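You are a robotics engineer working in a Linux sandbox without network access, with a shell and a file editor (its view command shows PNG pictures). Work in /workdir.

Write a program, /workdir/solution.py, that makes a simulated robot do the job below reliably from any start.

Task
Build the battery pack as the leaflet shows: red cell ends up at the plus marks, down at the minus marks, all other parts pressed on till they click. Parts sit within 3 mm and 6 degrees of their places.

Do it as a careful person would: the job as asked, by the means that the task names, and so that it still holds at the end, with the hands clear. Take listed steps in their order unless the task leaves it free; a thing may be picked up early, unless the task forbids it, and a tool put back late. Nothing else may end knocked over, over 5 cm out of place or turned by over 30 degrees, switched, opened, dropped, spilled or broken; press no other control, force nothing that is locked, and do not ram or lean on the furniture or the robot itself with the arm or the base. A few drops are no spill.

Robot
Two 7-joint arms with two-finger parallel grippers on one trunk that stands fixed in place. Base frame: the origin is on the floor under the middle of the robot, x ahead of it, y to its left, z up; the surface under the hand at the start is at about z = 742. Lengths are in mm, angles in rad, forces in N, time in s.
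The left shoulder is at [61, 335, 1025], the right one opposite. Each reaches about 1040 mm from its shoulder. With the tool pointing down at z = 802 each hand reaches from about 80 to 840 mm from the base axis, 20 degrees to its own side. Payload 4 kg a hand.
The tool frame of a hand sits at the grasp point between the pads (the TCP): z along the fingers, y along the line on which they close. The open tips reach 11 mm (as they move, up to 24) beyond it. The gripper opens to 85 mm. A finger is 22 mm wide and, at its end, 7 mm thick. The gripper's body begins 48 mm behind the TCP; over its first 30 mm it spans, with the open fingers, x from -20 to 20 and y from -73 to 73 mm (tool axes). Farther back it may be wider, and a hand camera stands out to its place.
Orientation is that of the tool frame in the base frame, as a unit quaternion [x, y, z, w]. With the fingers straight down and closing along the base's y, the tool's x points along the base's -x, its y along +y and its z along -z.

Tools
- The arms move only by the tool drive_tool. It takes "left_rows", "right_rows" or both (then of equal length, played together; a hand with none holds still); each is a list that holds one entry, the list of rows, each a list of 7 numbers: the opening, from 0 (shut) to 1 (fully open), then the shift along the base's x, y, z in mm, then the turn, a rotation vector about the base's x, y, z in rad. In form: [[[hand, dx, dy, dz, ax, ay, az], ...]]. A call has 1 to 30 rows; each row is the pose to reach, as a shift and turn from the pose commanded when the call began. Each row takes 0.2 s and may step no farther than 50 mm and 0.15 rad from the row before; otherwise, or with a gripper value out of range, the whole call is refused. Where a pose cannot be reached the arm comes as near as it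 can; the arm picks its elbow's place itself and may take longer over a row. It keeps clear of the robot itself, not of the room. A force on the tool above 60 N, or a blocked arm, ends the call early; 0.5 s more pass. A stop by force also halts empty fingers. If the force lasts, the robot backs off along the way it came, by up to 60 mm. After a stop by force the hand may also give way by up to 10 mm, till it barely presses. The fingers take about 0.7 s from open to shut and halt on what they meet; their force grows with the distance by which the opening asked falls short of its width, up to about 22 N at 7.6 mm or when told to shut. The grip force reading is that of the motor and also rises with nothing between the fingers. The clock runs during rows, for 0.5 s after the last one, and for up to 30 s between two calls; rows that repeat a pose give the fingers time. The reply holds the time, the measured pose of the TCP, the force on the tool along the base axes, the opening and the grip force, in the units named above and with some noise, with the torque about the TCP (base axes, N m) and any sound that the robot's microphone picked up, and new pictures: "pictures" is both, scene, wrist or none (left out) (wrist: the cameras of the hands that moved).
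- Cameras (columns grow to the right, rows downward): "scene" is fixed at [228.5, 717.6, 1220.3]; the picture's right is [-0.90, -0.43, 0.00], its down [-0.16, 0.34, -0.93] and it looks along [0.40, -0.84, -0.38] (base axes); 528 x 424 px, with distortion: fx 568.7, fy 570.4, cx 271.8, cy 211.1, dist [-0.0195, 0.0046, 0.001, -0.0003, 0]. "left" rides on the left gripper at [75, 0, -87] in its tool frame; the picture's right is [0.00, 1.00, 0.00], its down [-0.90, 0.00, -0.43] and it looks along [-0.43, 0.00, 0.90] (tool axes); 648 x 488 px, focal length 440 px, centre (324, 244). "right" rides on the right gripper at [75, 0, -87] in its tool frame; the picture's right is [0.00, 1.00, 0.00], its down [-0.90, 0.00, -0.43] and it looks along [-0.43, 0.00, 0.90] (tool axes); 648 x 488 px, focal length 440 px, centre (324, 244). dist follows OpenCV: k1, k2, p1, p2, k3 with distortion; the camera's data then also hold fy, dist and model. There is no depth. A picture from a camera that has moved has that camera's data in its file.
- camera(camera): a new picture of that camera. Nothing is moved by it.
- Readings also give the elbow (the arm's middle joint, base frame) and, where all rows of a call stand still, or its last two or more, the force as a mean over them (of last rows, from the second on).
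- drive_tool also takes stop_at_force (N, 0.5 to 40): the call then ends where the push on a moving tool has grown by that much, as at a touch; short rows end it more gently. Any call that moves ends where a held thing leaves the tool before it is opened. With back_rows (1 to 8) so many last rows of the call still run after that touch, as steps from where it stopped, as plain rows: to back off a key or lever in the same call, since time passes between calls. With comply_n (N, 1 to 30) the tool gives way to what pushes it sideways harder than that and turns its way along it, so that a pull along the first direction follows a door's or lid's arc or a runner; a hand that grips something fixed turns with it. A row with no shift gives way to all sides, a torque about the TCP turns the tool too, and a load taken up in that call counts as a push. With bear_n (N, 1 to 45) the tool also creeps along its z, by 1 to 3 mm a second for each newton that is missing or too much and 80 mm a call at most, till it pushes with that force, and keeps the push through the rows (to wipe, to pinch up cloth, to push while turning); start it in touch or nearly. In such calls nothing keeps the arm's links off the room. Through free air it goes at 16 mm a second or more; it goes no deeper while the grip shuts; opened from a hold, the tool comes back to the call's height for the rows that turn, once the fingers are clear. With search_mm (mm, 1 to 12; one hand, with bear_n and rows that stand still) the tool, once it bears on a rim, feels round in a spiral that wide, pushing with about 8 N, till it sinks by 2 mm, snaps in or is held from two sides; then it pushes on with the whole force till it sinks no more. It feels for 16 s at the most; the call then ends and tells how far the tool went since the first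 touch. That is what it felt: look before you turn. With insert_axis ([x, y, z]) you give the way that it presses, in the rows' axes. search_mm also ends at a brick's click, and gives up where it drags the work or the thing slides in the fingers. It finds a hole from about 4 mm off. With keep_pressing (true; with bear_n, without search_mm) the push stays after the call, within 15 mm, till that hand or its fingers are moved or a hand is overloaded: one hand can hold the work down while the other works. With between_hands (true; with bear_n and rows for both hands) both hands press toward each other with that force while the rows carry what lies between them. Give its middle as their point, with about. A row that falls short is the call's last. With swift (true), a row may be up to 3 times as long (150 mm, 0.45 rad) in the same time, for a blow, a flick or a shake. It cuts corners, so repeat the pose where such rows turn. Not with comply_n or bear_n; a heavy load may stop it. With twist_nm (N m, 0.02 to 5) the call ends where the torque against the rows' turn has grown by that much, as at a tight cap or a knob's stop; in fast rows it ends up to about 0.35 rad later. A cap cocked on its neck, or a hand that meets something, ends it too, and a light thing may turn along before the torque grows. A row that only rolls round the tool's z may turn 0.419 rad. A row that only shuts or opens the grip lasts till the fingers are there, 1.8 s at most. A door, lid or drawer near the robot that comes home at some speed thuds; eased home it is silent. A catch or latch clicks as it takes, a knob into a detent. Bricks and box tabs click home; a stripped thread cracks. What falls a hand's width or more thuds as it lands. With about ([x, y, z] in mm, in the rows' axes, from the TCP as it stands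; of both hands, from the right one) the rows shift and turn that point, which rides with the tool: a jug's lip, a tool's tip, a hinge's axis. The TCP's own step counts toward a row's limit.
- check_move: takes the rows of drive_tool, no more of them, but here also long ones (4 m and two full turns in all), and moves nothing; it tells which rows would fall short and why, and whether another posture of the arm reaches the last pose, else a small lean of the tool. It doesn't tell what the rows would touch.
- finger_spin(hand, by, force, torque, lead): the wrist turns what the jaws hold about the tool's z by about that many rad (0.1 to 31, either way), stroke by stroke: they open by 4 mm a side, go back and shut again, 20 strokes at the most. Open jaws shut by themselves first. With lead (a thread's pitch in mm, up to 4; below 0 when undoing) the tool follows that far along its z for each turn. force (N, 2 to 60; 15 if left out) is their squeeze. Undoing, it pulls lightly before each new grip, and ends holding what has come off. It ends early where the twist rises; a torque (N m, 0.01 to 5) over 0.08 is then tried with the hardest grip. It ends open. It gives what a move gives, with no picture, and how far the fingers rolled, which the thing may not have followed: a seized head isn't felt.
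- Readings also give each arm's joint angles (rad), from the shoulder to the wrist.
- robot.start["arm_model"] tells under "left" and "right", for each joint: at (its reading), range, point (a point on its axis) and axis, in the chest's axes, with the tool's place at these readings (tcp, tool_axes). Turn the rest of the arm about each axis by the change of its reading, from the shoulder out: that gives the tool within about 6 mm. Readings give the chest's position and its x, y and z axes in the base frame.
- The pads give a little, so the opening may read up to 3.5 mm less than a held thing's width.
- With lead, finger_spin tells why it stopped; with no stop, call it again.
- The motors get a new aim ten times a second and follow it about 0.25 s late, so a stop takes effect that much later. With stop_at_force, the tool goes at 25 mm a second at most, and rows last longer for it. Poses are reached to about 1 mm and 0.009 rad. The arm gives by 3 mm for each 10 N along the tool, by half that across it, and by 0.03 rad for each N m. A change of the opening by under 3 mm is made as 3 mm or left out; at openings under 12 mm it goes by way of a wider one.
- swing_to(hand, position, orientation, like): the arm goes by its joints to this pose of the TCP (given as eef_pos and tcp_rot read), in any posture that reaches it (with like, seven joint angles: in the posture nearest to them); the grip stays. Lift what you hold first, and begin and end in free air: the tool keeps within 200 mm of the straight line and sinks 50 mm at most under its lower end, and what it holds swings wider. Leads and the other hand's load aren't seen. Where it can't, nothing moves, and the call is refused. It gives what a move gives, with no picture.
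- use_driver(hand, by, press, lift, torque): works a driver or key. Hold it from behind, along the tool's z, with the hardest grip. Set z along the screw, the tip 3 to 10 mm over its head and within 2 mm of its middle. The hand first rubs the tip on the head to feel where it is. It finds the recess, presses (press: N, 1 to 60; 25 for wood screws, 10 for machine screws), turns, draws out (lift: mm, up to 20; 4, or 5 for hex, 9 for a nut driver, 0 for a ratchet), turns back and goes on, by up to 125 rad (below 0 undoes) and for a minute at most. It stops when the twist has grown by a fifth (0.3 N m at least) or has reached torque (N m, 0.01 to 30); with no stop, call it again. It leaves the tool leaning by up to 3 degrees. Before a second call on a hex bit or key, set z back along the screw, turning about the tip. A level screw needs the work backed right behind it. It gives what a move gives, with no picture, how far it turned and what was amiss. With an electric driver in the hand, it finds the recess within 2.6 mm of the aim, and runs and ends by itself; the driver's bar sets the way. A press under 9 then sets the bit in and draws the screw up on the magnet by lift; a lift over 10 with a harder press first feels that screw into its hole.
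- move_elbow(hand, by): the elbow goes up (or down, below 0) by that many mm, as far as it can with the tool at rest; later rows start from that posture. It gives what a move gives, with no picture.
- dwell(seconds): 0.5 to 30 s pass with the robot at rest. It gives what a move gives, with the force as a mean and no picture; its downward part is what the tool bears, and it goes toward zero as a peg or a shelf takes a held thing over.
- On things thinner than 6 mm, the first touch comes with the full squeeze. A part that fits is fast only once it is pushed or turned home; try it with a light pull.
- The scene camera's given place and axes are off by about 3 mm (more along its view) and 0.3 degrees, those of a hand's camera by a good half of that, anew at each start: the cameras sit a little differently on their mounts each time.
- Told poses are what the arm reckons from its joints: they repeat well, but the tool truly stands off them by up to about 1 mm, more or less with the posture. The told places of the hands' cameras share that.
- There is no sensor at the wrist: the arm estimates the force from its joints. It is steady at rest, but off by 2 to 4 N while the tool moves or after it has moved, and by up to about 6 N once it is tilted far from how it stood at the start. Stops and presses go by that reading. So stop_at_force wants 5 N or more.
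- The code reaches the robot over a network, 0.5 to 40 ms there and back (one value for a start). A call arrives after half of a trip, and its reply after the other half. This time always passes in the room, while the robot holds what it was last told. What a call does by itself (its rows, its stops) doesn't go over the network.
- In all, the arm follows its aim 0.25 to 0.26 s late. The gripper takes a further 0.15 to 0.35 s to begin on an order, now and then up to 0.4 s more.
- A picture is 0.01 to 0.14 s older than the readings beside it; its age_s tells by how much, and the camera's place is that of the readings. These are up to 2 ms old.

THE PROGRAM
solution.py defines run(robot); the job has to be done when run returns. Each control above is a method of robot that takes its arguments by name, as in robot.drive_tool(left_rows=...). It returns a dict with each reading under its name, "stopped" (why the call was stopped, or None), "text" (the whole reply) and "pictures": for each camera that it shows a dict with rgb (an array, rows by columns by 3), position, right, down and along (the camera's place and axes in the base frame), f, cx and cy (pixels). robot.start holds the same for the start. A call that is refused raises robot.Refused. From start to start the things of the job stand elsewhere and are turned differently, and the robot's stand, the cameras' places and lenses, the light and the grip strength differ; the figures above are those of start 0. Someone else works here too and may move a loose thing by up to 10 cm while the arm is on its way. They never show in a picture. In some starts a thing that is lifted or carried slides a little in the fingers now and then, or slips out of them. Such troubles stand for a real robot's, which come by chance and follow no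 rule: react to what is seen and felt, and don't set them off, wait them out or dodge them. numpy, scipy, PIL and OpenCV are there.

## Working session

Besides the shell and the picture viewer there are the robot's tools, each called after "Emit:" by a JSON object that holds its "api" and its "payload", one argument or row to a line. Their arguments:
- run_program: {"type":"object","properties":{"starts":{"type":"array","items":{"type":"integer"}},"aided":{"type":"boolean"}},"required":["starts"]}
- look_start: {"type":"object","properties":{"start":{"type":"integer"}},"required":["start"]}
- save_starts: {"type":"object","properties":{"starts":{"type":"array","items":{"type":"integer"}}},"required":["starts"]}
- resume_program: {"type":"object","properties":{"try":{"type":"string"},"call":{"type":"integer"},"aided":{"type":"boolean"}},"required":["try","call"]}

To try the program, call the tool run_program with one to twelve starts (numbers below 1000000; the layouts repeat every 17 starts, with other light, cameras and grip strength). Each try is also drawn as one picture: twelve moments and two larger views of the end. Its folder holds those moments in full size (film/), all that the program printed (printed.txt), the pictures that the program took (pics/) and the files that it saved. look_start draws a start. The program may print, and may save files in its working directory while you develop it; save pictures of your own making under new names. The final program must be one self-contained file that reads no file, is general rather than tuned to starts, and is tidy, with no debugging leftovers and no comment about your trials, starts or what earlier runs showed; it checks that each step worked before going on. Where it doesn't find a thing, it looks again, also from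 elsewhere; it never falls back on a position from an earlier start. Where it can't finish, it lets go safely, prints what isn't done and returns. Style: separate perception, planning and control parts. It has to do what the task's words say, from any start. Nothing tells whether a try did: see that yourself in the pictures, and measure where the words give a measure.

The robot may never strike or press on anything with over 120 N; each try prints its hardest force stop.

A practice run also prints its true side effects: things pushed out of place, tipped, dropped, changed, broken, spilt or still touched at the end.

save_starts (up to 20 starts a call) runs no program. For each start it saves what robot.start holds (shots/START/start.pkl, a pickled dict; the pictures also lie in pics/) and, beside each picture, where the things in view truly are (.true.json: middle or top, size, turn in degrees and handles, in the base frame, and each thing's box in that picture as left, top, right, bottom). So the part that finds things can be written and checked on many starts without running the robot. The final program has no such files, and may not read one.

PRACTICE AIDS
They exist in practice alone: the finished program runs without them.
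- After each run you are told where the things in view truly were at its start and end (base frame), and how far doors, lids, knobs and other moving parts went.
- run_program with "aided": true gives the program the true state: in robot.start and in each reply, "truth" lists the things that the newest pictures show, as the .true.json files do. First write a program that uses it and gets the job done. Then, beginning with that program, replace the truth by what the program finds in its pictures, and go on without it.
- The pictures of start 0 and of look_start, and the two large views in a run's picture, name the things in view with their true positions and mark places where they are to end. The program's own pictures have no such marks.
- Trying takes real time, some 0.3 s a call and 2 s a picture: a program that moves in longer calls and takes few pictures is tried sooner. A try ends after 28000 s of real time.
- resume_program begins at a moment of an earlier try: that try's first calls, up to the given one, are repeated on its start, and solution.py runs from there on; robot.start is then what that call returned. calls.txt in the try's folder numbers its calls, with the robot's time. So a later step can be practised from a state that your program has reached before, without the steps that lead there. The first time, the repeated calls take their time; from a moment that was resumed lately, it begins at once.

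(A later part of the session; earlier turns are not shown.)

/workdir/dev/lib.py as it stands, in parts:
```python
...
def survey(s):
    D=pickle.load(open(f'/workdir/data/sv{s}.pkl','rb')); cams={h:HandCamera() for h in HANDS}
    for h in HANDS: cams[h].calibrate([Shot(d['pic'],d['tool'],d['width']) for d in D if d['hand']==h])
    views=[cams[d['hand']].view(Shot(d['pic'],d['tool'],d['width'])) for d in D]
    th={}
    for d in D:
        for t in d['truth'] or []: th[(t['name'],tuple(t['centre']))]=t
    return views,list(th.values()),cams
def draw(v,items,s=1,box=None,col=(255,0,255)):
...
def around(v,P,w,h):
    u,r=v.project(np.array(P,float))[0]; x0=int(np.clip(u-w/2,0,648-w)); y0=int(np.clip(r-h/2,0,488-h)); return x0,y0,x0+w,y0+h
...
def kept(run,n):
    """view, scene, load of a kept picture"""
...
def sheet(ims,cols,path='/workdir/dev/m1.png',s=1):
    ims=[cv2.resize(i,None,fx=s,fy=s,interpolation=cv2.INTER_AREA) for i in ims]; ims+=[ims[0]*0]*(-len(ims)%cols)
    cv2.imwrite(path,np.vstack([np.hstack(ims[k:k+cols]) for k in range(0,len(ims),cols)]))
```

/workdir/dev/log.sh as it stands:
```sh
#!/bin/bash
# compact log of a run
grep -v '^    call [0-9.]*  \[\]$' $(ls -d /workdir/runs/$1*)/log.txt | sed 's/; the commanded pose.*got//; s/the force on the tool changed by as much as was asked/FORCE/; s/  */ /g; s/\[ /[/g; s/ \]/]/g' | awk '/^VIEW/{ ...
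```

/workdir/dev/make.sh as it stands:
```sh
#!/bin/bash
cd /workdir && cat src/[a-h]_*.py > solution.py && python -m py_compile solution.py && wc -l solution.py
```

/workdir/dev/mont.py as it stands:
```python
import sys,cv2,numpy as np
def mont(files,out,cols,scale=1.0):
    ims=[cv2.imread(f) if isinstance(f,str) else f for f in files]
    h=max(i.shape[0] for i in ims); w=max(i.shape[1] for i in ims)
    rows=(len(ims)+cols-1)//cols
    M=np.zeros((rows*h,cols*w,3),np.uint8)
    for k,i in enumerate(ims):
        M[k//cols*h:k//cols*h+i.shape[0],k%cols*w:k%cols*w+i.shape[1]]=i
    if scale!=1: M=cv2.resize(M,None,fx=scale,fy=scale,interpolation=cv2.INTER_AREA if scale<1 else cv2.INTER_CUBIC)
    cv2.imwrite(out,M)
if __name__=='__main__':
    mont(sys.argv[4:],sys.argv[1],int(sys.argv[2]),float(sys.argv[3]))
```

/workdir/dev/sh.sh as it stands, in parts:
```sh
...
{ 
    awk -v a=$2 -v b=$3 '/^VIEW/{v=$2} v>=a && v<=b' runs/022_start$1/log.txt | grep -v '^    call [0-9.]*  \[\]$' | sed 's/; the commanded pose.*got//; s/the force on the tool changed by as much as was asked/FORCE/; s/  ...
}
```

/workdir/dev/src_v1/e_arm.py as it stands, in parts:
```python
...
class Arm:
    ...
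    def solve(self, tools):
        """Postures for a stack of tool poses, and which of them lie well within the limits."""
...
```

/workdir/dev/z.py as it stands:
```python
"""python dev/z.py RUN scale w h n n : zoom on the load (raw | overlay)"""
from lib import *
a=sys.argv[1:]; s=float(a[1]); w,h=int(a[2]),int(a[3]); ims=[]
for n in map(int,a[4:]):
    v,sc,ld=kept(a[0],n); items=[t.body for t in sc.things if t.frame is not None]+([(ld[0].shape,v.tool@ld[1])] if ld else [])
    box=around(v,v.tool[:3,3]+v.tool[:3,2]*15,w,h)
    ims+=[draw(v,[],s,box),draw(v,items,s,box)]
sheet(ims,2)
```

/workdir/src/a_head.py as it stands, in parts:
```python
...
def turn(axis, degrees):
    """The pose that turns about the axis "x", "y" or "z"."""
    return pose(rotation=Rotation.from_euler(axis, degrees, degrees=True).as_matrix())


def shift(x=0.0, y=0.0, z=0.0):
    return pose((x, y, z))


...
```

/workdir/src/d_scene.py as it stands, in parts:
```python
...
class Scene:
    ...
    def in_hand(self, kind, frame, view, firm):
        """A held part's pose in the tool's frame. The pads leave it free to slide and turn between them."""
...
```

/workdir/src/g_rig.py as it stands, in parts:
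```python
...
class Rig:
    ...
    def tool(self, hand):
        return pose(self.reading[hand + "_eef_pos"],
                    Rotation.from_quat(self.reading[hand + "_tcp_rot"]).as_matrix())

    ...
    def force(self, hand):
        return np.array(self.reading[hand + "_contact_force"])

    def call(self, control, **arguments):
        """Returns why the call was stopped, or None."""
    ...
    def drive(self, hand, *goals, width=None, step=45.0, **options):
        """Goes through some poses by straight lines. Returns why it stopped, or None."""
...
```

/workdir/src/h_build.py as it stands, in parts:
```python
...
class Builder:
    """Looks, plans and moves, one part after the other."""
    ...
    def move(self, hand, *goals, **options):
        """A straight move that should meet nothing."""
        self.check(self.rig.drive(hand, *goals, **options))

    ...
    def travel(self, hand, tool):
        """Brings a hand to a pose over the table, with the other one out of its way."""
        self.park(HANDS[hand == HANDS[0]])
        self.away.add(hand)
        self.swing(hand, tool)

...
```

View /workdir/runs/026_start8/film.png

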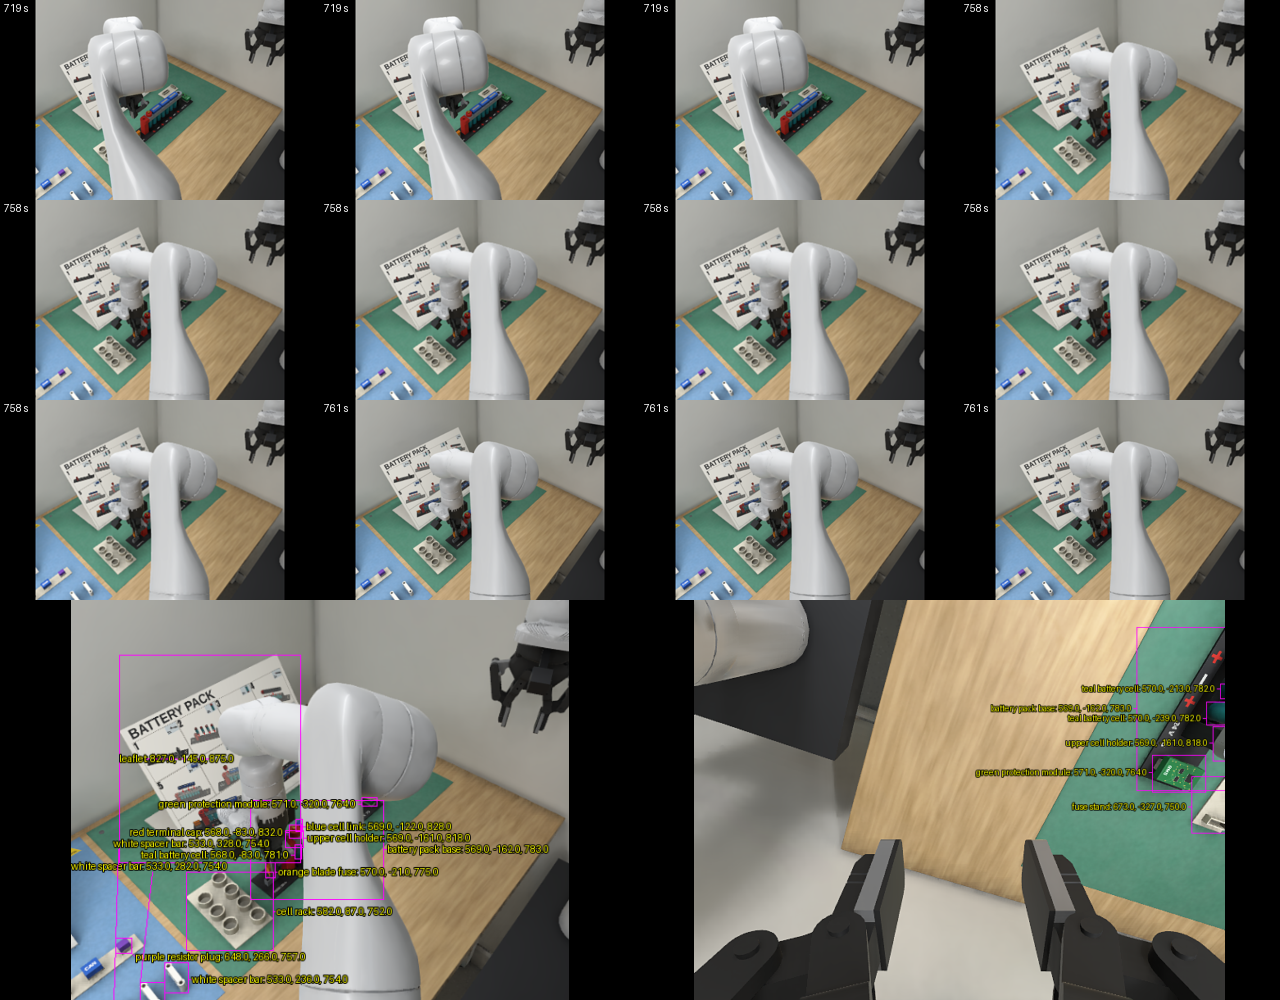

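```bash
cd /workdir && ls runs/026_start8/pics | tail -60 | tr '\n' ' '
```

```text
365_left.json 365_left.png 366_left.json 366_left.png 367_left.json 367_left.png 368_left.json 368_left.png 369_left.json 369_left.png 370_left.json 370_left.png 371_left.json 371_left.png 372_left.json 372_left.png 373_left.json 373_left.png 374_left.json 374_left.png 375_left.json 375_left.png 376_left.json 376_left.png 377_left.json 377_left.png 378_left.json 378_left.png 379_left.json 379_left.png 380_left.json 380_left.png 381_left.json 381_left.png 382_left.json 382_left.png 383_left.json 383_left.png 384_left.json 384_left.png 385_left.json 385_left.png 386_left.json 386_left.png 388_left.json 388_left.png 389_left.json 389_left.png 390_left.json 390_left.png 391_left.json 391_left.png 
```

```bash
cd /workdir && P=runs/026_start8/pics; python dev/mont.py dev/m1.png 3 0.7 $P/367_left.png $P/368_left.png $P/369_left.png $P/372_left.png $P/379_left.png $P/381_left.png $P/382_left.png $P/383_left.png $P/391_left.png; cat $P/379_left.json | head -c 600; tail -30 runs/026_start8/calls.txt
```

```text
{"position": [568.3, -94.5, 880.0], "right": [-0.9998, -0.0006, -0.0175], "down": [-0.0079, 0.906, 0.4232], "along": [0.0156, 0.4233, -0.9059], "f": 439.8, "cx": 324.0, "cy": 244.0, "age_s": 0.022}318 711.0 s drive_tool
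319 712.5 s drive_tool
320 718.4 s swing_to
321 723.1 s drive_tool
322 725.0 s drive_tool
323 727.3 s drive_tool
324 728.8 s drive_tool
325 730.6 s drive_tool
326 732.3 s drive_tool
327 733.2 s drive_tool
328 734.2 s drive_tool
329 735.1 s drive_tool
330 736.1 s drive_tool
331 737.0 s drive_tool
332 737.9 s drive_tool
333 738.9 s drive_tool
334 739.8 s drive_tool
335 740.7 s drive_tool
336 741.7 s drive_tool
337 743.0 s drive_tool
338 744.9 s drive_tool
339 750.4 s drive_tool
340 754.9 s drive_tool
341 755.8 s drive_tool
342 756.8 s drive_tool
343 757.7 s drive_tool
344 758.6 s drive_tool
345 759.6 s drive_tool
346 760.5 s drive_tool
347 761.4 s drive_tool
```

View /workdir/dev/m1.png

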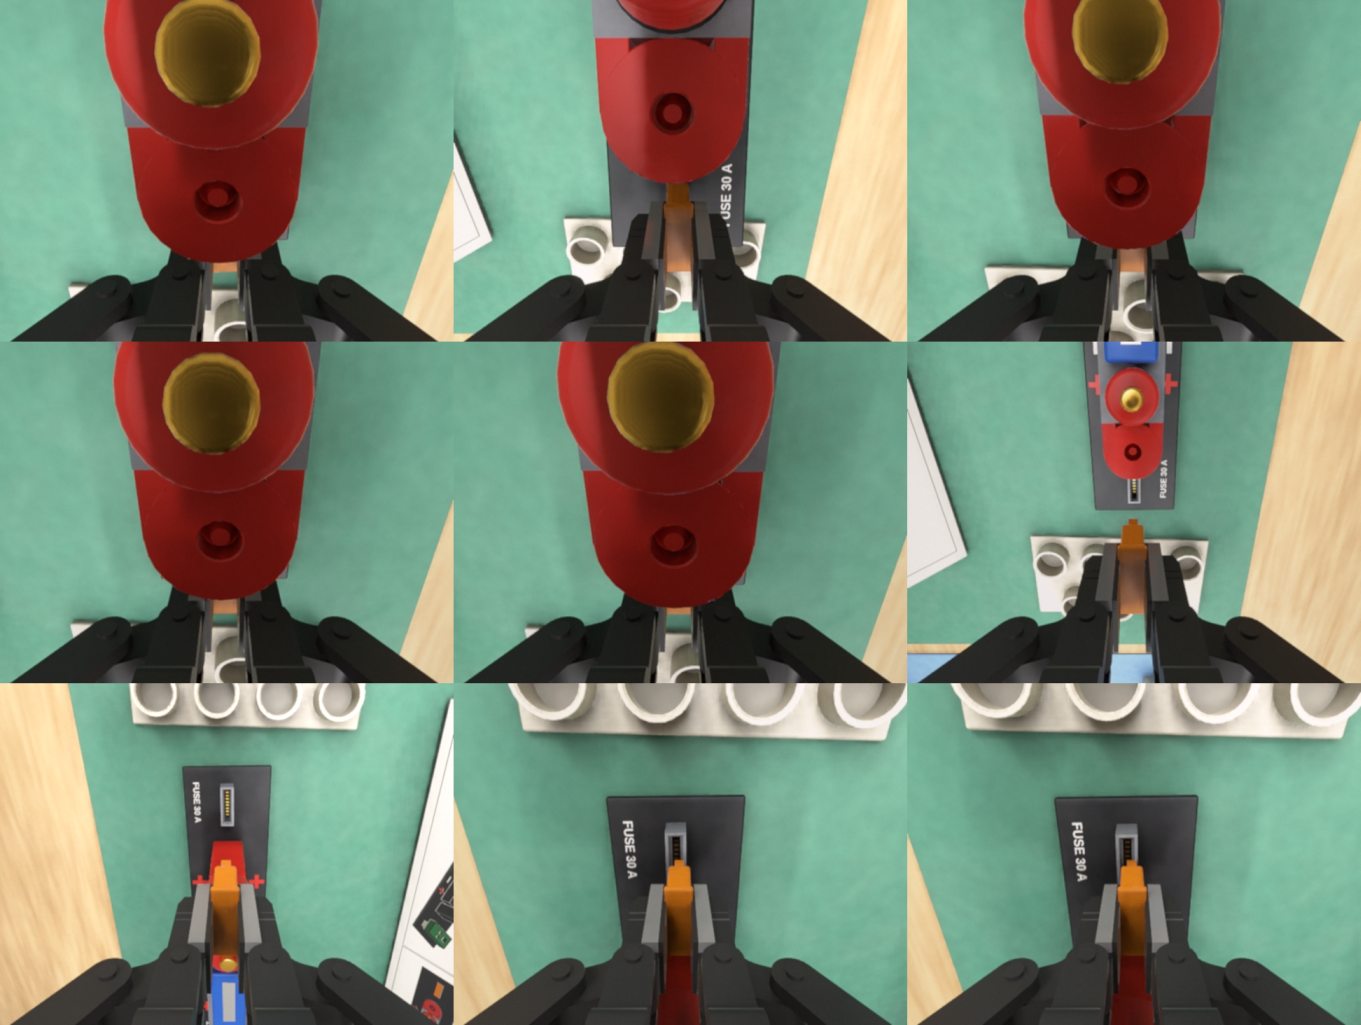

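```bash
cd /workdir && cat > solution.py <<'E'
import numpy as np
from scipy.spatial.transform import Rotation as R
def run(robot):
    h='left'; S={}
    def show(tag,r):
        t=[(x['centre'],x['tilt']) for x in r.get('truth') or [] if 'blade' in x['name'] or 'pack base' in x['name']]
        for x in r.get('truth') or []:
            if 'pack base' in x['name']: S['base']=x
        print(tag,r[h+'_eef_pos'],r[h+'_contact_force'],(r['stopped'] or '')[:30],[l for l in r['text'].split('\n') if 'heard' in l],t)
    def go(o,d,rot=(0,0,0),n=2,**k):
        rows=[[o,*(np.array(d)*(i+1)/n).tolist(),*(np.array(rot)*(i+1)/n).tolist()] for i in range(n)]
        return robot.drive_tool(**{h+'_rows':[rows+rows[-1:]]},pictures='wrist',**k)
    r=robot.start
    cur=R.from_quat(r[h+'_tcp_rot'])
    want=R.from_matrix(np.array([[0,-1,0],[-1,0,0],[0,0,-1.]]))
    rot=(want*cur.inv()).as_rotvec()
    r=go(0.3,np.array([568.8,-20.6,830])-r[h+'_eef_pos'],rot,n=6)
    r=go(0.3,np.array([568.8,-20.6,792])-r[h+'_eef_pos'],n=4,stop_at_force=8)
    r=go(0,(0,0,0))
    def push(r):
        target=np.array([569.3,-20.9]); steps=[]; F0=np.array(r[h+'_contact_force'])
        for k in range(12):
            F=np.array(r[h+'_contact_force'])-F0; e=target-np.array(r[h+'_eef_pos'][:2])
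            steps.append(np.r_[0.8*e+0.1*F[:2],-3.5])
            r=go(0,steps[-1],n=1); show('push',r)
            if 'heard' in r['text'] or F[2]>18: break
        r=go(0,-np.sum(steps[3:],axis=0),n=5); show('eased',r)
        for k in range(2):
            r=go(0,(0,0,3)); show('pull',r)
        return r
    r=go(0,(0,0,80),n=8)
    r=go(0,(0,0,0),(0,0,np.pi),n=24); show('turned',r)
    r=go(0,np.array([569.3,-20.9,804])-r[h+'_eef_pos'],n=10,stop_at_force=8); show('down',r)
    push(r)
E
sed -i 's/r=go(0,(0,0,80),n=8)/r=go(0,(0,0,12),n=4); r=go(0,(0,0,95),n=8)/' solution.py
```

```text
(no output)
```

Emit:
{"api": "resume_program", "payload": {
  "try": "022_start8",
  "call": 321,
  "aided": true
}}

```text
start 8: the program ran to its end; ended at 752 s after 16 calls; force stops 0; side effects: pack fuse is still touched; picture: runs/027_start8/film.png
truly, at the start (base frame, mm): battery pack base middle [568.0, -172.0, 783.0], turned -90.0 degrees; teal battery cell middle [496.0, 7.0, 777.0], turned -129.0 degrees; teal battery cell middle [561.0, 64.0, 781.0], turned -92.0 degrees; teal battery cell middle [601.0, 63.0, 781.0], turned -92.0 degrees; teal battery cell middle [700.0, 47.0, 766.0], turned -125.0 degrees; teal battery cell middle [543.0, 113.0, 781.0], turned -92.0 degrees; teal battery cell middle [583.0, 111.0, 781.0], turned -92.0 degrees; teal battery cell middle [713.0, 105.0, 752.0], turned 85.0 degrees; upper cell holder middle [371.0, -83.0, 750.0], turned -4.0 degrees; blue cell link middle [682.0, -496.0, 753.0], turned 24.0 degrees; blue cell link middle [404.0, -212.0, 751.0], turned -168.0 degrees; blue cell link middle [521.0, -438.0, 753.0], turned 57.0 degrees; red terminal cap middle [411.0, -384.0, 754.0], turned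 -4.0 degrees; green protection module middle [637.0, -428.0, 752.0], turned 47.0 degrees; orange blade fuse middle [496.0, -359.0, 747.0], turned -50.0 degrees; cell rack middle [582.0, 87.0, 752.0], turned -2.0 degrees
truly, at the end (base frame, mm): battery pack base middle [571.0, -160.0, 783.0], turned -90.0 degrees; teal battery cell middle [571.0, -81.0, 781.0], turned -82.0 degrees; teal battery cell middle [570.0, -237.0, 782.0], turned -163.0 degrees; teal battery cell middle [571.0, -106.0, 781.0], turned -147.0 degrees; teal battery cell middle [571.0, -211.0, 782.0], turned -118.0 degrees; upper cell holder middle [571.0, -159.0, 818.0], turned -90.0 degrees; blue cell link middle [571.0, -120.0, 828.0], turned 90.0 degrees; red terminal cap middle [571.0, -82.0, 836.0], turned 26.0 degrees; green protection module middle [571.0, -317.0, 764.0], turned -90.0 degrees; orange blade fuse middle [569.0, -21.0, 775.0], turned -90.0 degrees; cell rack middle [582.0, 87.0, 752.0], turned -2.0 degrees; white spacer bar middle [533.0, 236.0, 754.0], turned -93.0 degrees; leaflet middle [827.0, -145.0, 875.0], turned -87.0 degrees; purple resistor plug middle [648.0, 266.0, 757.0], turned -90.0 degrees; white spacer bar middle [533.0, 282.0, 754.0], turned -91.0 degrees; fuse stand middle [673.0, -327.0, 750.0], turned 0.0 degrees
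turned [569.2, -20.8, 898.7] [-0.2, -0.8, 1.6]  [] [([571.0, -160.0, 783.0], 1), ([569.0, -20.0, 873.0], 2)]
down [568.9, -21.1, 803.9] [-1.5, 0.3, 0.8]  [] [([571.0, -160.0, 783.0], 1), ([569.0, -20.0, 779.0], 2)]
push [569.6, -20.2, 800.9] [-1.6, 0.7, 1.2]  [] [([571.0, -160.0, 783.0], 1), ([569.0, -20.0, 776.0], 2)]
push [569.9, -21.1, 800.5] [-1.8, 2.0, 5.1]  [] [([571.0, -160.0, 783.0], 1), ([570.0, -20.0, 775.0], 1)]
push [569.8, -21.0, 800.5] [-3.2, 2.8, 10.9]  [] [([571.0, -160.0, 783.0], 1), ([570.0, -20.0, 775.0], 1)]
push [569.7, -21.0, 800.5] [-3.3, 2.5, 15.0]  [] [([571.0, -160.0, 783.0], 1), ([570.0, -20.0, 775.0], 1)]
push [569.8, -21.0, 800.5] [-5.2, 3.8, 20.9]  [] [([571.0, -160.0, 783.0], 1), ([570.0, -20.0, 775.0], 1)]
push [569.7, -21.0, 800.5] [-4.6, 3.9, 24.4]  [] [([571.0, -160.0, 783.0], 1), ([570.0, -20.0, 775.0], 1)]
eased [570.0, -21.2, 800.5] [-3.1, 2.7, 10.9]  [] [([571.0, -160.0, 783.0], 1), ([570.0, -21.0, 775.0], 1)]
pull [570.0, -21.3, 800.5] [-1.7, 1.7, 6.3]  [] [([571.0, -160.0, 783.0], 1), ([570.0, -21.0, 775.0], 1)]
pull [569.0, -21.3, 800.6] [-1.3, 0.8, 3.8]  [] [([571.0, -160.0, 783.0], 1), ([569.0, -21.0, 775.0], 1)]
```

```bash
cd /workdir && P=runs/027_start8/pics; ls $P | tr '\n' ' '; python dev/mont.py dev/m1.png 3 0.7 $(ls $P/*left.png | head -6); ls runs/027_start8/film
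```

```text
365_left.json 365_left.png 366_left.json 366_left.png 367_left.json 367_left.png 368_left.json 368_left.png 369_left.json 369_left.png 370_left.json 370_left.png 371_left.json 371_left.png 372_left.json 372_left.png 373_left.json 373_left.png 374_left.json 374_left.png 375_left.json 375_left.png 376_left.json 376_left.png 377_left.json 377_left.png 378_left.json 378_left.png 379_left.json 379_left.png 380_left.json 380_left.png 00_719s.png
01_719s.png
02_719s.png
03_719s.png
04_719s.png
05_719s.png
06_752s.png
07_752s.png
08_752s.png
09_752s.png
10_752s.png
11_752s.png
```

View /workdir/dev/m1.png

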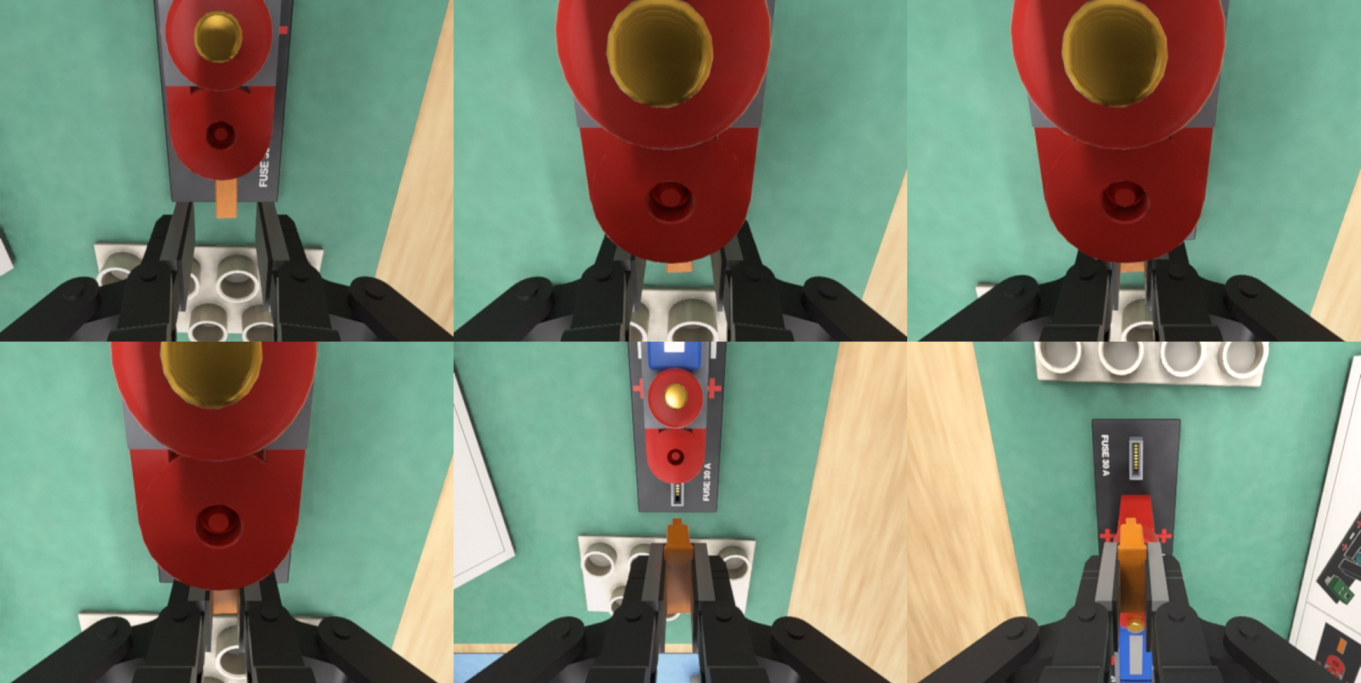

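```bash
cd /workdir
grep -h "heard" runs/022_start*/log.txt | sed 's/call [0-9.]*//; s/row [0-9]*/row/; s/; the commanded.*got//' | sort | uniq -c
python dev/resume.py 022_start1 60; cat >> solution.py <<'E'

def experiment(self):
    self.survey(); rig=self.rig; h=list(self.away)[0]
    def show(tag):
        r=rig.call(rig.robot.camera,camera=h) ; r=rig.reading
        t=[(x['centre'],x['tilt']) for x in r.get('truth') or [] if 'blade' in x['name'] or 'pack base' in x['name']]
        print(tag,rig.tool(h)[:3,3].round(1),rig.force(h),rig.clicks,t)
    seat=self.scene.base.frame@SEATS[-1].frame
    tools=[seat@shift(z=42)@turn('z',a)@turn('y',180) for a in (0,180)]
    ok=self.arms[h].solve(np.array(tools))[1]; print(ok); tool=tools[int(np.argmax(ok))]
    self.move(h,width=26); self.travel(h,shift(z=60)@tool); show('over')
    rig.drive(h,tool,stop_at_force=8); rig.drive(h,width=0); show('grip')
    for z in (2,4,6,8,0,-3,-6,-9,-12,-15,0):
        rig.drive(h,shift(z=z)@tool); show(z)
    rig.drive(h,width=26); show('open')
Builder.build=experiment
Builder.finish=lambda self:None
E
```

```text
     13       ['heard: snap']
      1      stopped (left hand): the held thing left the tool; the commanded pose is now the measured one ['heard: thud']
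      4      stopped in row (left hand): the force on the tool changed by as much as was asked ['heard: snap']
     24      stopped in row (right hand): the force on the tool changed by as much as was asked ['heard: snap']
1824 solution.py
try 022_start1 call 267
```

Emit:
{"api": "resume_program", "payload": {
  "try": "022_start1",
  "call": 267,
  "aided": true
}}

```text
start 1: the program crashed; ended at 531 s after 4 calls; force stops 0; side effects: none; picture: runs/028_start1/film.png
truly, at the start (base frame, mm): battery pack base middle [568.0, -72.0, 783.0], turned -90.0 degrees; teal battery cell middle [497.0, 135.0, 777.0], turned 168.0 degrees; teal battery cell middle [553.0, 167.0, 781.0], turned -90.0 degrees; teal battery cell middle [593.0, 167.0, 781.0], turned -90.0 degrees; teal battery cell middle [640.0, 115.0, 777.0], turned 52.0 degrees; teal battery cell middle [533.0, 215.0, 781.0], turned -90.0 degrees; teal battery cell middle [573.0, 215.0, 781.0], turned -90.0 degrees; teal battery cell middle [773.0, 255.0, 777.0], turned 160.0 degrees; upper cell holder middle [434.0, -77.0, 749.0], turned -86.0 degrees; blue cell link middle [552.0, -294.0, 753.0], turned -115.0 degrees; blue cell link middle [751.0, -302.0, 753.0], turned 168.0 degrees; blue cell link middle [406.0, -258.0, 751.0], turned 19.0 degrees; red terminal cap middle [651.0, -341.0, 756.0], turned 25.0 degrees; green protection module middle [659.0, -96.0, 752.0], turned -107.0 degrees; orange blade fuse middle [425.0, -311.0, 745.0], turned -27.0 degrees; cell rack middle [573.0, 191.0, 752.0], turned 0.0 degrees
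truly, at the end (base frame, mm): battery pack base middle [569.0, -72.0, 783.0], turned -90.0 degrees; teal battery cell middle [569.0, 8.0, 782.0], turned -152.0 degrees; teal battery cell middle [568.0, -96.0, 782.0], turned -146.0 degrees; teal battery cell middle [569.0, -18.0, 782.0], turned -101.0 degrees; teal battery cell middle [568.0, -44.0, 782.0], turned 41.0 degrees; teal battery cell middle [568.0, -71.0, 782.0], turned -144.0 degrees; teal battery cell middle [569.0, -123.0, 782.0], turned -117.0 degrees; teal battery cell middle [569.0, -148.0, 782.0], turned 117.0 degrees; upper cell holder middle [569.0, -71.0, 818.0], turned -90.0 degrees; blue cell link middle [569.0, -32.0, 829.0], turned -90.0 degrees; blue cell link middle [569.0, -136.0, 829.0], turned -90.0 degrees; blue cell link middle [569.0, -84.0, 829.0], turned 90.0 degrees; red terminal cap middle [569.0, 7.0, 832.0], turned 30.0 degrees; green protection module middle [569.0, -229.0, 763.0], turned -90.0 degrees; orange blade fuse middle [569.0, 80.0, 766.0], turned 90.0 degrees; cell rack middle [573.0, 191.0, 752.0], turned 0.0 degrees
[ True  True]
Traceback (most recent call last):
  File "solution.py", line 1849, in run
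    _run(robot)
    ~~~~^^^^^^^
  File "solution.py", line 1818, in run
    builder.build()
    ~~~~~~~~~~~~~^^
  File "solution.py", line 1860, in experiment
    self.move(h,width=26); self.travel(h,shift(z=60)@tool); show('over')
                                                            ~~~~^^^^^^^^
  File "solution.py", line 1854, in show
    r=rig.call(rig.robot.camera,camera=h) ; r=rig.reading
  File "solution.py", line 1440, in call
    LOG('   ', control.__name__, reply['time_s'], reply['stopped'] or '', [l for l in reply['text'].split('\n') if ':' not in l or not l.startswith(('left', 'right', 'chest', 'time', 'stopped'))])
                                 ~~~~~^^^^^^^^^^
KeyError: 'time_s'
```

```bash
cd /workdir && sed -i 's/r=rig.call(rig.robot.camera,camera=h) ; r=rig.reading/r=rig.robot.camera(camera=h)/' solution.py
```

```text
(no output)
```

Emit:
{"api": "resume_program", "payload": {
  "try": "022_start1",
  "call": 267,
  "aided": true
}}

```text
start 1: the program ran to its end; ended at 545 s after 31 calls; force stops 0; side effects: none; picture: runs/029_start1/film.png
truly, at the start (base frame, mm): battery pack base middle [568.0, -72.0, 783.0], turned -90.0 degrees; teal battery cell middle [497.0, 135.0, 777.0], turned 168.0 degrees; teal battery cell middle [553.0, 167.0, 781.0], turned -90.0 degrees; teal battery cell middle [593.0, 167.0, 781.0], turned -90.0 degrees; teal battery cell middle [640.0, 115.0, 777.0], turned 52.0 degrees; teal battery cell middle [533.0, 215.0, 781.0], turned -90.0 degrees; teal battery cell middle [573.0, 215.0, 781.0], turned -90.0 degrees; teal battery cell middle [773.0, 255.0, 777.0], turned 160.0 degrees; upper cell holder middle [434.0, -77.0, 749.0], turned -86.0 degrees; blue cell link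 middle [552.0, -294.0, 753.0], turned -115.0 degrees; blue cell link middle [751.0, -302.0, 753.0], turned 168.0 degrees; blue cell link middle [406.0, -258.0, 751.0], turned 19.0 degrees; red terminal cap middle [651.0, -341.0, 756.0], turned 25.0 degrees; green protection module middle [659.0, -96.0, 752.0], turned -107.0 degrees; orange blade fuse middle [425.0, -311.0, 745.0], turned -27.0 degrees; cell rack middle [573.0, 191.0, 752.0], turned 0.0 degrees
truly, at the end (base frame, mm): battery pack base middle [569.0, -72.0, 783.0], turned -90.0 degrees; teal battery cell middle [568.0, -96.0, 782.0], turned -146.0 degrees; teal battery cell middle [569.0, -18.0, 782.0], turned -101.0 degrees; teal battery cell middle [568.0, -44.0, 782.0], turned 42.0 degrees; teal battery cell middle [568.0, -71.0, 782.0], turned -144.0 degrees; teal battery cell middle [569.0, -122.0, 782.0], turned -117.0 degrees; teal battery cell middle [569.0, -148.0, 782.0], turned 117.0 degrees; upper cell holder middle [569.0, -71.0, 818.0], turned -90.0 degrees; blue cell link middle [569.0, -32.0, 829.0], turned -90.0 degrees; blue cell link middle [569.0, -136.0, 829.0], turned -90.0 degrees; blue cell link middle [569.0, -84.0, 829.0], turned 90.0 degrees; green protection module middle [569.0, -229.0, 763.0], turned -90.0 degrees; orange blade fuse middle [569.0, 80.0, 766.0], turned 91.0 degrees; cell rack middle [573.0, 191.0, 752.0], turned 0.0 degrees; white spacer bar middle [533.0, 336.0, 754.0], turned -93.0 degrees; leaflet middle [818.0, -35.0, 875.0], turned -89.0 degrees
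[ True  True]
over [568.1  78.8 854.4] [0.6 0.6 1.3] 0 [([569.0, -72.0, 783.0], 0), ([569.0, 80.0, 766.0], 2)]
grip [568.1  79.  794.7] [-0.3 -0.5 -0.3] 0 [([569.0, -72.0, 783.0], 0), ([568.0, 80.0, 766.0], 2)]
2 [567.6  79.  794.7] [-0.9 -0.2 -2.6] 0 [([568.0, -72.0, 783.0], 0), ([568.0, 80.0, 766.0], 2)]
4 [567.7  78.8 796.6] [-0.6 -0.3 -4.4] 0 [([568.0, -72.0, 785.0], 0), ([568.0, 79.0, 769.0], 2)]
6 [567.7  78.5 798.4] [-1.1 -0.3 -4.2] 0 [([568.0, -72.0, 786.0], 1), ([568.0, 79.0, 770.0], 2)]
8 [567.6  78.7 800.7] [-0.5 -0.4 -4.5] 0 [([568.0, -73.0, 787.0], 1), ([568.0, 79.0, 773.0], 2)]
0 [568.   79.  794.6] [-0.5 -0.5 -1.6] 0 [([569.0, -72.0, 783.0], 0), ([568.0, 80.0, 766.0], 2)]
-3 [568.2  79.1 794.5] [-1.7 -1.7  3.3] 0 [([569.0, -72.0, 783.0], 0), ([568.0, 80.0, 766.0], 2)]
-6 [568.5  79.  794.5] [-2.7 -2.8  7.4] 0 [([569.0, -72.0, 783.0], 0), ([568.0, 80.0, 766.0], 1)]
-9 [568.9  79.  794.3] [-3.  -3.9 10.9] 0 [([569.0, -72.0, 783.0], 0), ([568.0, 80.0, 766.0], 0)]
-12 [569.2  79.  794. ] [-4.5 -5.  15.2] 0 [([569.0, -72.0, 783.0], 0), ([569.0, 80.0, 766.0], 0)]
-15 [569.4  79.1 793.9] [-5.9 -6.2 19.3] 0 [([569.0, -72.0, 783.0], 0), ([569.0, 80.0, 766.0], 1)]
0 [569.4  79.1 794. ] [ 1.5  0.  -0.8] 0 [([569.0, -72.0, 783.0], 0), ([569.0, 80.0, 766.0], 1)]
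open [568.1  79.1 794.3] [ 1.3 -1.2  0.2] 0 [([569.0, -72.0, 783.0], 0), ([569.0, 80.0, 766.0], 0)]
The battery pack is built.
```

```bash
cd /workdir; dev/log.sh 022_start2 | grep -n -B32 -A22 "would not go in" | cut -c1-170
```

```text
72-track base [-0. 0.5 0.2] [-0. 0.1 0.] found 0.88 len 2170
73-lag [-0.5 0.] now [-1.1 0.3 19.6]
74-lag [0.6 -0.3] now [0.8 0.1 20.2]
75- call 189.1 stopped in row 25 (right hand): FORCE []
76-ended [0.4 0.3 0.1] [0. -1. 0.4] clicks 0
77-V20 track base [-0.3 -0.4 -0.] [-0.2 0. -0.] found 0.89 len 3490
78-confirm cell [-0.5 -0.3 0.] [0.5 0.2 0.] found 1.00 len 219
79-PLAN a cell with its red end down [626. 124. 781.] right seats 5.9
80-V21 track cell [0.3 0.5 0.1] [0. 0. -0.7] found 0.94 len 271
81-grip 21.1 servo [0.6 0. 0.3] [-0.1 -0.5 2.]
82-V22 in hand cell [0.4 0.6 -1.] [0.1 0.2 -0.] found 0.69 len 662
83-track base [0.4 0. -0.1] [-0.3 0.1 -0.1] found 0.93 len 2495
84-V23 in hand cell [0.3 -0.1 -0.4] [-0. 0.1 0.] found 0.73 len 388
85-track base [0.2 0.7 0.5] [-0. -0. 0.] found 0.89 len 3470
86-lag [0.6 -0.5] now [0.2 -0.2 20.5]
87- call 215.8 stopped in row 10 (right hand): FORCE []
88-ended [0.6 0.1 18.1] [-0.3 -0.6 1.6] clicks 0
89-V24 in hand cell [0.3 0.1 -0.1] [0. -0.1 -0.] found 0.76 len 399
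90-track base [-0.2 -0. -0.1] [-0. 0. -0.] found 0.87 len 3450
91-lag [-0.3 -0.4] now [-0.5 -0.3 20.]
92- call 220.4 stopped in row 10 (right hand): FORCE []
93-ended [-0.2 0.1 18.3] [0.2 -0.2 1.3] clicks 0
94-V25 in hand cell [-0.1 -0.1 -0.2] [-0. -0.1 0.] found 0.72 len 392
95-track base [0.2 0.1 0.1] [0. -0. 0.] found 0.89 len 3445
96-lag [0.5 -0.3] now [0.4 -0.2 19.9]
97- call 225.0 stopped in row 10 (right hand): FORCE []
98-ended [0.7 0.2 18.7] [-0.1 0.4 1.6] clicks 0
99-V26 in hand cell [-0. 0.1 0.] [0.1 -0.1 -0.] found 0.74 len 396
100-track base [-0. -0.2 -0.1] [-0. -0. 0.] found 0.87 len 3480
101-lag [-0.4 0.] now [-0.4 0.5 19.1]
102- call 229.6 stopped in row 10 (right hand): FORCE []
103-ended [0.1 0.6 18.7] [0.1 0.2 2.8] clicks 0
104:TROUBLE a cell with its red end down would not go in
105-V27 in hand cell [-0.9 -0.5 1.4] [-0. -0.9 0.] found 0.82 len 633
106- call 243.6 stopped in row 12 (right hand): FORCE []
107-set down [0.4 0.7 0.1] [0. -0.3 0.8]
108-PLAN a cell with its red end down [412. -79. 775.] right seats 2.2
109-V28 track cell [0.5 -1.1 0.] [0. -0. 0.9] found 0.85 len 387
110-grip 20.8 servo [-0.1 -0.3 -0.6] [-0.5 -0.8 1.8]
111-V29 in hand cell [1.7 0.6 -0.2] [0.1 -0.1 0.] found 0.82 len 639
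112-track base [-1.5 0.9 -0.6] [0.4 -0.3 0.] found 0.89 len 2535
113-V30 in hand cell [0.8 0.1 -0.5] [-0.1 0.6 0.] found 0.75 len 451
114-track base [0.2 -0.2 0.3] [0.1 0. -0.1] found 0.87 len 3170
115-lag [0.3 0.] now [0.7 0.1 20.]
116- call 275.8 stopped in row 24 (right hand): FORCE []
117-ended [0.2 -0.6 0.6] [0.9 -1.3 1.8] clicks 0
118-V31 track base [-0.4 0.4 -0.2] [-0. 0. 0.] found 0.93 len 3655
119-confirm cell [-0.3 -0.1 -0.1] [-0.2 -0.2 -0.3] found 0.87 len 248
120-PLAN a cell with its red end down [666. 126. 781.] right seats 6.2
121-V32 track cell [-0.1 -1.1 0.1] [-0. 0. 0.1] found 1.00 len 249
122-grip 20.8 servo [-0.1 0.2 0.2] [0.4 -0.5 0.2]
123-V33 in hand cell [1.7 0.8 -0.2] [0.3 0.2 0.1] found 0.93 len 558
124-track base [0.4 -0.2 -0.1] [-0.5 0.1 0.] found 0.87 len 2215
125-V34 in hand cell [0.4 0. -0.3] [0.1 0.2 0.] found 0.91 len 485
126-track base [-0.2 -0. -0.] [0.1 -0.1 0.1] found 0.85 len 1965
```

```bash
cd /workdir && python dev/z.py 022_start2 2.0 320 300 22 23 && for s in 1 2 3 5 6 8; do dev/log.sh 022_start$s | awk '/PLAN/{p=$2" "$3" "$7} /^ended/{print p, $0}' | sed 's/clicks.*//' | awk -v s=$s '{printf "%s | ", $0} END{print ""}' | sed 's/ended//g; s/\] \[[^]]*\]/]/g; s/a cell //g; s/the //g'; done
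```

```text
end  [0.3 -0.1 0.1]  | end  [-0.3 -0.5 0.3]  | end  [-0.2 -0.2 0.3]  | end  [0.1 -0.6 0.]  | end  [0.1 -0.5 1.]  | end  [-0.2 -0.9 0.2]  | end  [0.4 -1. 0.4]  | holder left  [0.5 -1.1 1.6]  | a link right  [0.5 0.9 3.8]  | a link right  [0.2 0.5 3.1]  | a link right  [-0.1 0.2 0.9]  | cap right  [-0. 2.1 9.5]  | cap right  [1.3 0.9 10.1]  | cap right  [-0.2 1.6 1.4]  | module right  [0.5 0.3 5.1]  | fuse right  [0.7 0.2 3.9]  | 
end  [-0.2 0.1 0.6]  | end  [0.5 0.3 0.]  | end  [0.3 -0.3 0.]  | end  [0.2 0.1 0.1]  | end  [0.4 0.3 0.1]  | end  [0.6 0.1 18.1]  | end  [-0.2 0.1 18.3]  | end  [0.7 0.2 18.7]  | end  [0.1 0.6 18.7]  | end  [0.2 -0.6 0.6]  | end  [0.1 0.2 1.]  | holder left  [0.3 1.3 3.4]  | a link right  [0.1 0. 3.1]  | a link right  [0.5 0.7 3.1]  | a link right  [0.5 0.1 2.5]  | cap right  [0.2 1.7 1.]  | module right  [1.1 0.7 6.6]  | fuse left  [2.4 0.6 3.]  | 
end  [0.3 -0.2 0.1]  | end  [0.4 -0.4 0.2]  | end  [0.2 -0.3 0.4]  | end  [0. -0.4 -0.3]  | end  [0.3 -1.4 1.6]  | end  [0.6 -1.2 1.1]  | end  [0.3 -0.9 1.]  | holder left  [0.2 -0.1 0.9]  | a link left  [0.3 -0.4 3.1]  | a link right  [0.6 0.8 3.8]  | a link right  [-0.1 0.2 1.6]  | cap right  [0.2 1.8 1.3]  | module right  [0.7 0.9 3.8]  | fuse right  [0.7 -0. 3.3]  | 
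end  [0.3 -0.4 -0.9]  | end  [0. -0.2 -0.1]  | end  [0. -0.1 -0.6]  | end  [0.2 -0.4 -0.3]  | end  [0.7 -0.8 0.7]  | end  [0.2 -0.7 0.6]  | end  [0.2 -0.5 0.7]  | holder left  [-0.5 -0.5 0.2]  | a link left  [0.5 -0.9 2.3]  | a link left  [0.3 -0.7 2.]  | a link left  [0.2 -0.9 2.2]  | cap right  [-0.6 1.7 2.6]  | module right  [0.8 -0.2 -0.8]  | fuse right  [-0.4 0.4 2.7]  | 
end  [-0.5 -0.1 0.3]  | end  [-0. -0.2 0.8]  | end  [-0.1 -0.9 1.2]  | end  [0.2 0. -0.1]  | end  [-0.1 -0.6 1.5]  | end  [-0.1 -0.7 0.7]  | end  [-0. -1.1 2.]  | holder right  [0.3 0.5 2.5]  | a link right  [0.4 0.7 3.]  | a link right  [0.3 1.1 2.3]  | a link right  [0.6 0.4 2.9]  | cap right  [0.7 1.4 2.7]  | module right  [0.2 -0.3 6.1]  | fuse right  [0.2 1.2 11.1]  | fuse right  [-0.4 1. 11.5]  | fuse right  [0.2 0.4 12.4]  | fuse right  [-0.3 1. 11.2]  | fuse right  [-0.2 0.9 4.7]  | 
end  [0.4 -0.2 -0.6]  | end  [0. -0.4 0.2]  | end  [0.2 -0.8 1.]  | end  [0.4 0.6 0.]  | end  [0.7 0.4 18.8]  | end  [0.2 0.6 1.4]  | end  [0.1 0.6 1.]  | end  [0.3 0.7 0.6]  | holder right  [-0.2 0.7 1.9]  | a link right  [0.3 0.2 3.9]  | a link right  [0.9 0.2 3.2]  | a link right  [0.3 0.4 2.6]  | cap right  [-0.2 1.9 2.5]  | module right  [0.8 -0.1 4.6]  | fuse left  [-1.3 -0.2 9.4]  | fuse left  [0.4 -1. 6.]  | 
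```

View /workdir/dev/m1.png

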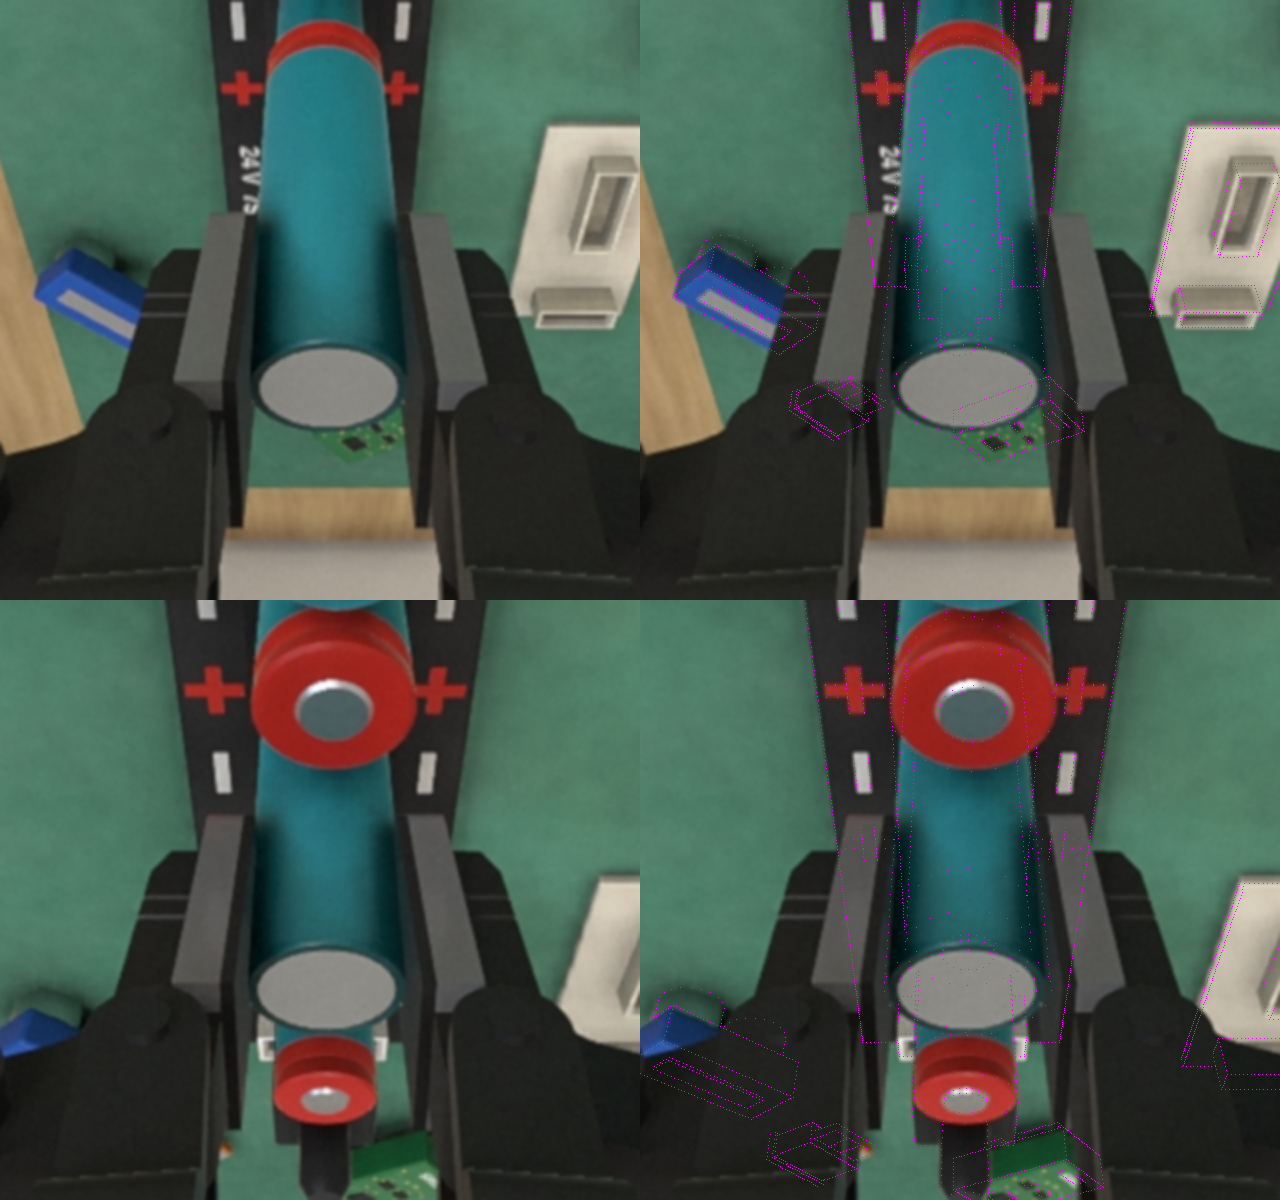

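```bash
cd /workdir && cat > dev/f1.py <<'E'
from lib import *
ims=[]
for s,n in ((2,61),(2,63),(2,64),(2,66),(5,60),(3,56)):
    v,sc,ld=kept(f'022_start{s}',n)
    f=sc.in_hand(ld[0],ld[1],v,True)
    box=around(v,v.tool[:3,3]+v.tool[:3,2]*15,240,220)
    a=draw(v,[(ld[0].shape,v.tool@ld[1])],2,box); b=draw(v,[(ld[0].shape,v.tool@f)],2,box,col=(0,255,255))
    m=(b==(0,255,255)).all(-1); a[m]=b[m]; cv2.putText(a,f'{s}/{n}',(5,20),0,.7,(0,255,255),2); ims.append(a)
sheet(ims,3)
E
python dev/f1.py; for s in 1 2 3 5 6 8; do dev/log.sh 022_start$s | grep "in hand" | python -c "
import sys,re
for l in sys.stdin:
    m=[list(map(float,x.split())) for x in re.findall(r'\[([^]]*)\]',l)]
    if max(map(abs,m[0]))>2.2 or max(map(abs,m[1]))>3.5: print($s,l.strip())"; done
```

```text
in hand fuse [-1.2  0.6 -0.3] [-0.  -0.3  0.1] found 0.89 len 479
in hand fuse [-11.6  -0.2  13.3] [  0.  -11.9  -0. ] found 0.49 len 455
in hand fuse [ 5.7  0.1 -3.9] [-0.   3.3  0. ] found 0.68 len 437
in hand fuse [-3.3  0.1  2.7] [ 0.1 -1.5 -0.1] found 0.73 len 442
in hand fuse [-0.2 -0.4  1.4] [ -0.  -12.5   0. ] found 0.69 len 475
in hand fuse [-0.8  0.5 -0.6] [-0.   0.6  0.1] found 0.72 len 465
1 V48 in hand cap [-1.9 0. 0.1] [0. -5.8 -0.] found 0.59 len 450
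1 V49 in hand cap [-2.9 -0.1 -0.3] [0. -8.7 0.] found 0.82 len 438
2 V63 in hand fuse [-11.6 -0.2 13.3] [0. -11.9 -0.] found 0.49 len 455
2 V64 in hand fuse [5.7 0.1 -3.9] [-0. 3.3 0.] found 0.68 len 437
2 V66 in hand fuse [-3.3 0.1 2.7] [0.1 -1.5 -0.1] found 0.73 len 442
5 V60 in hand fuse [-0.2 -0.4 1.4] [-0. -12.5 0.] found 0.69 len 475
6 V47 in hand link [0.5 -0.6 2.5] [-0. 0.9 -0.] found 0.97 len 695
6 V59 in hand fuse [2.9 0.4 0.1] [0. 4.5 0.] found 0.73 len 526
6 V66 in hand fuse [0.9 -0.3 2.4] [0. 8.3 -0.1] found 0.97 len 397
6 V67 in hand fuse [-3.8 0. -2.4] [0. -9.7 -0.1] found 0.97 len 316
8 V18 in hand cell [-2.4 0.7 0.4] [-0. 1.4 0.] found 0.58 len 565
8 V67 in hand fuse [1.7 0.2 -2.4] [0.1 3.7 -0.1] found 0.85 len 458
```

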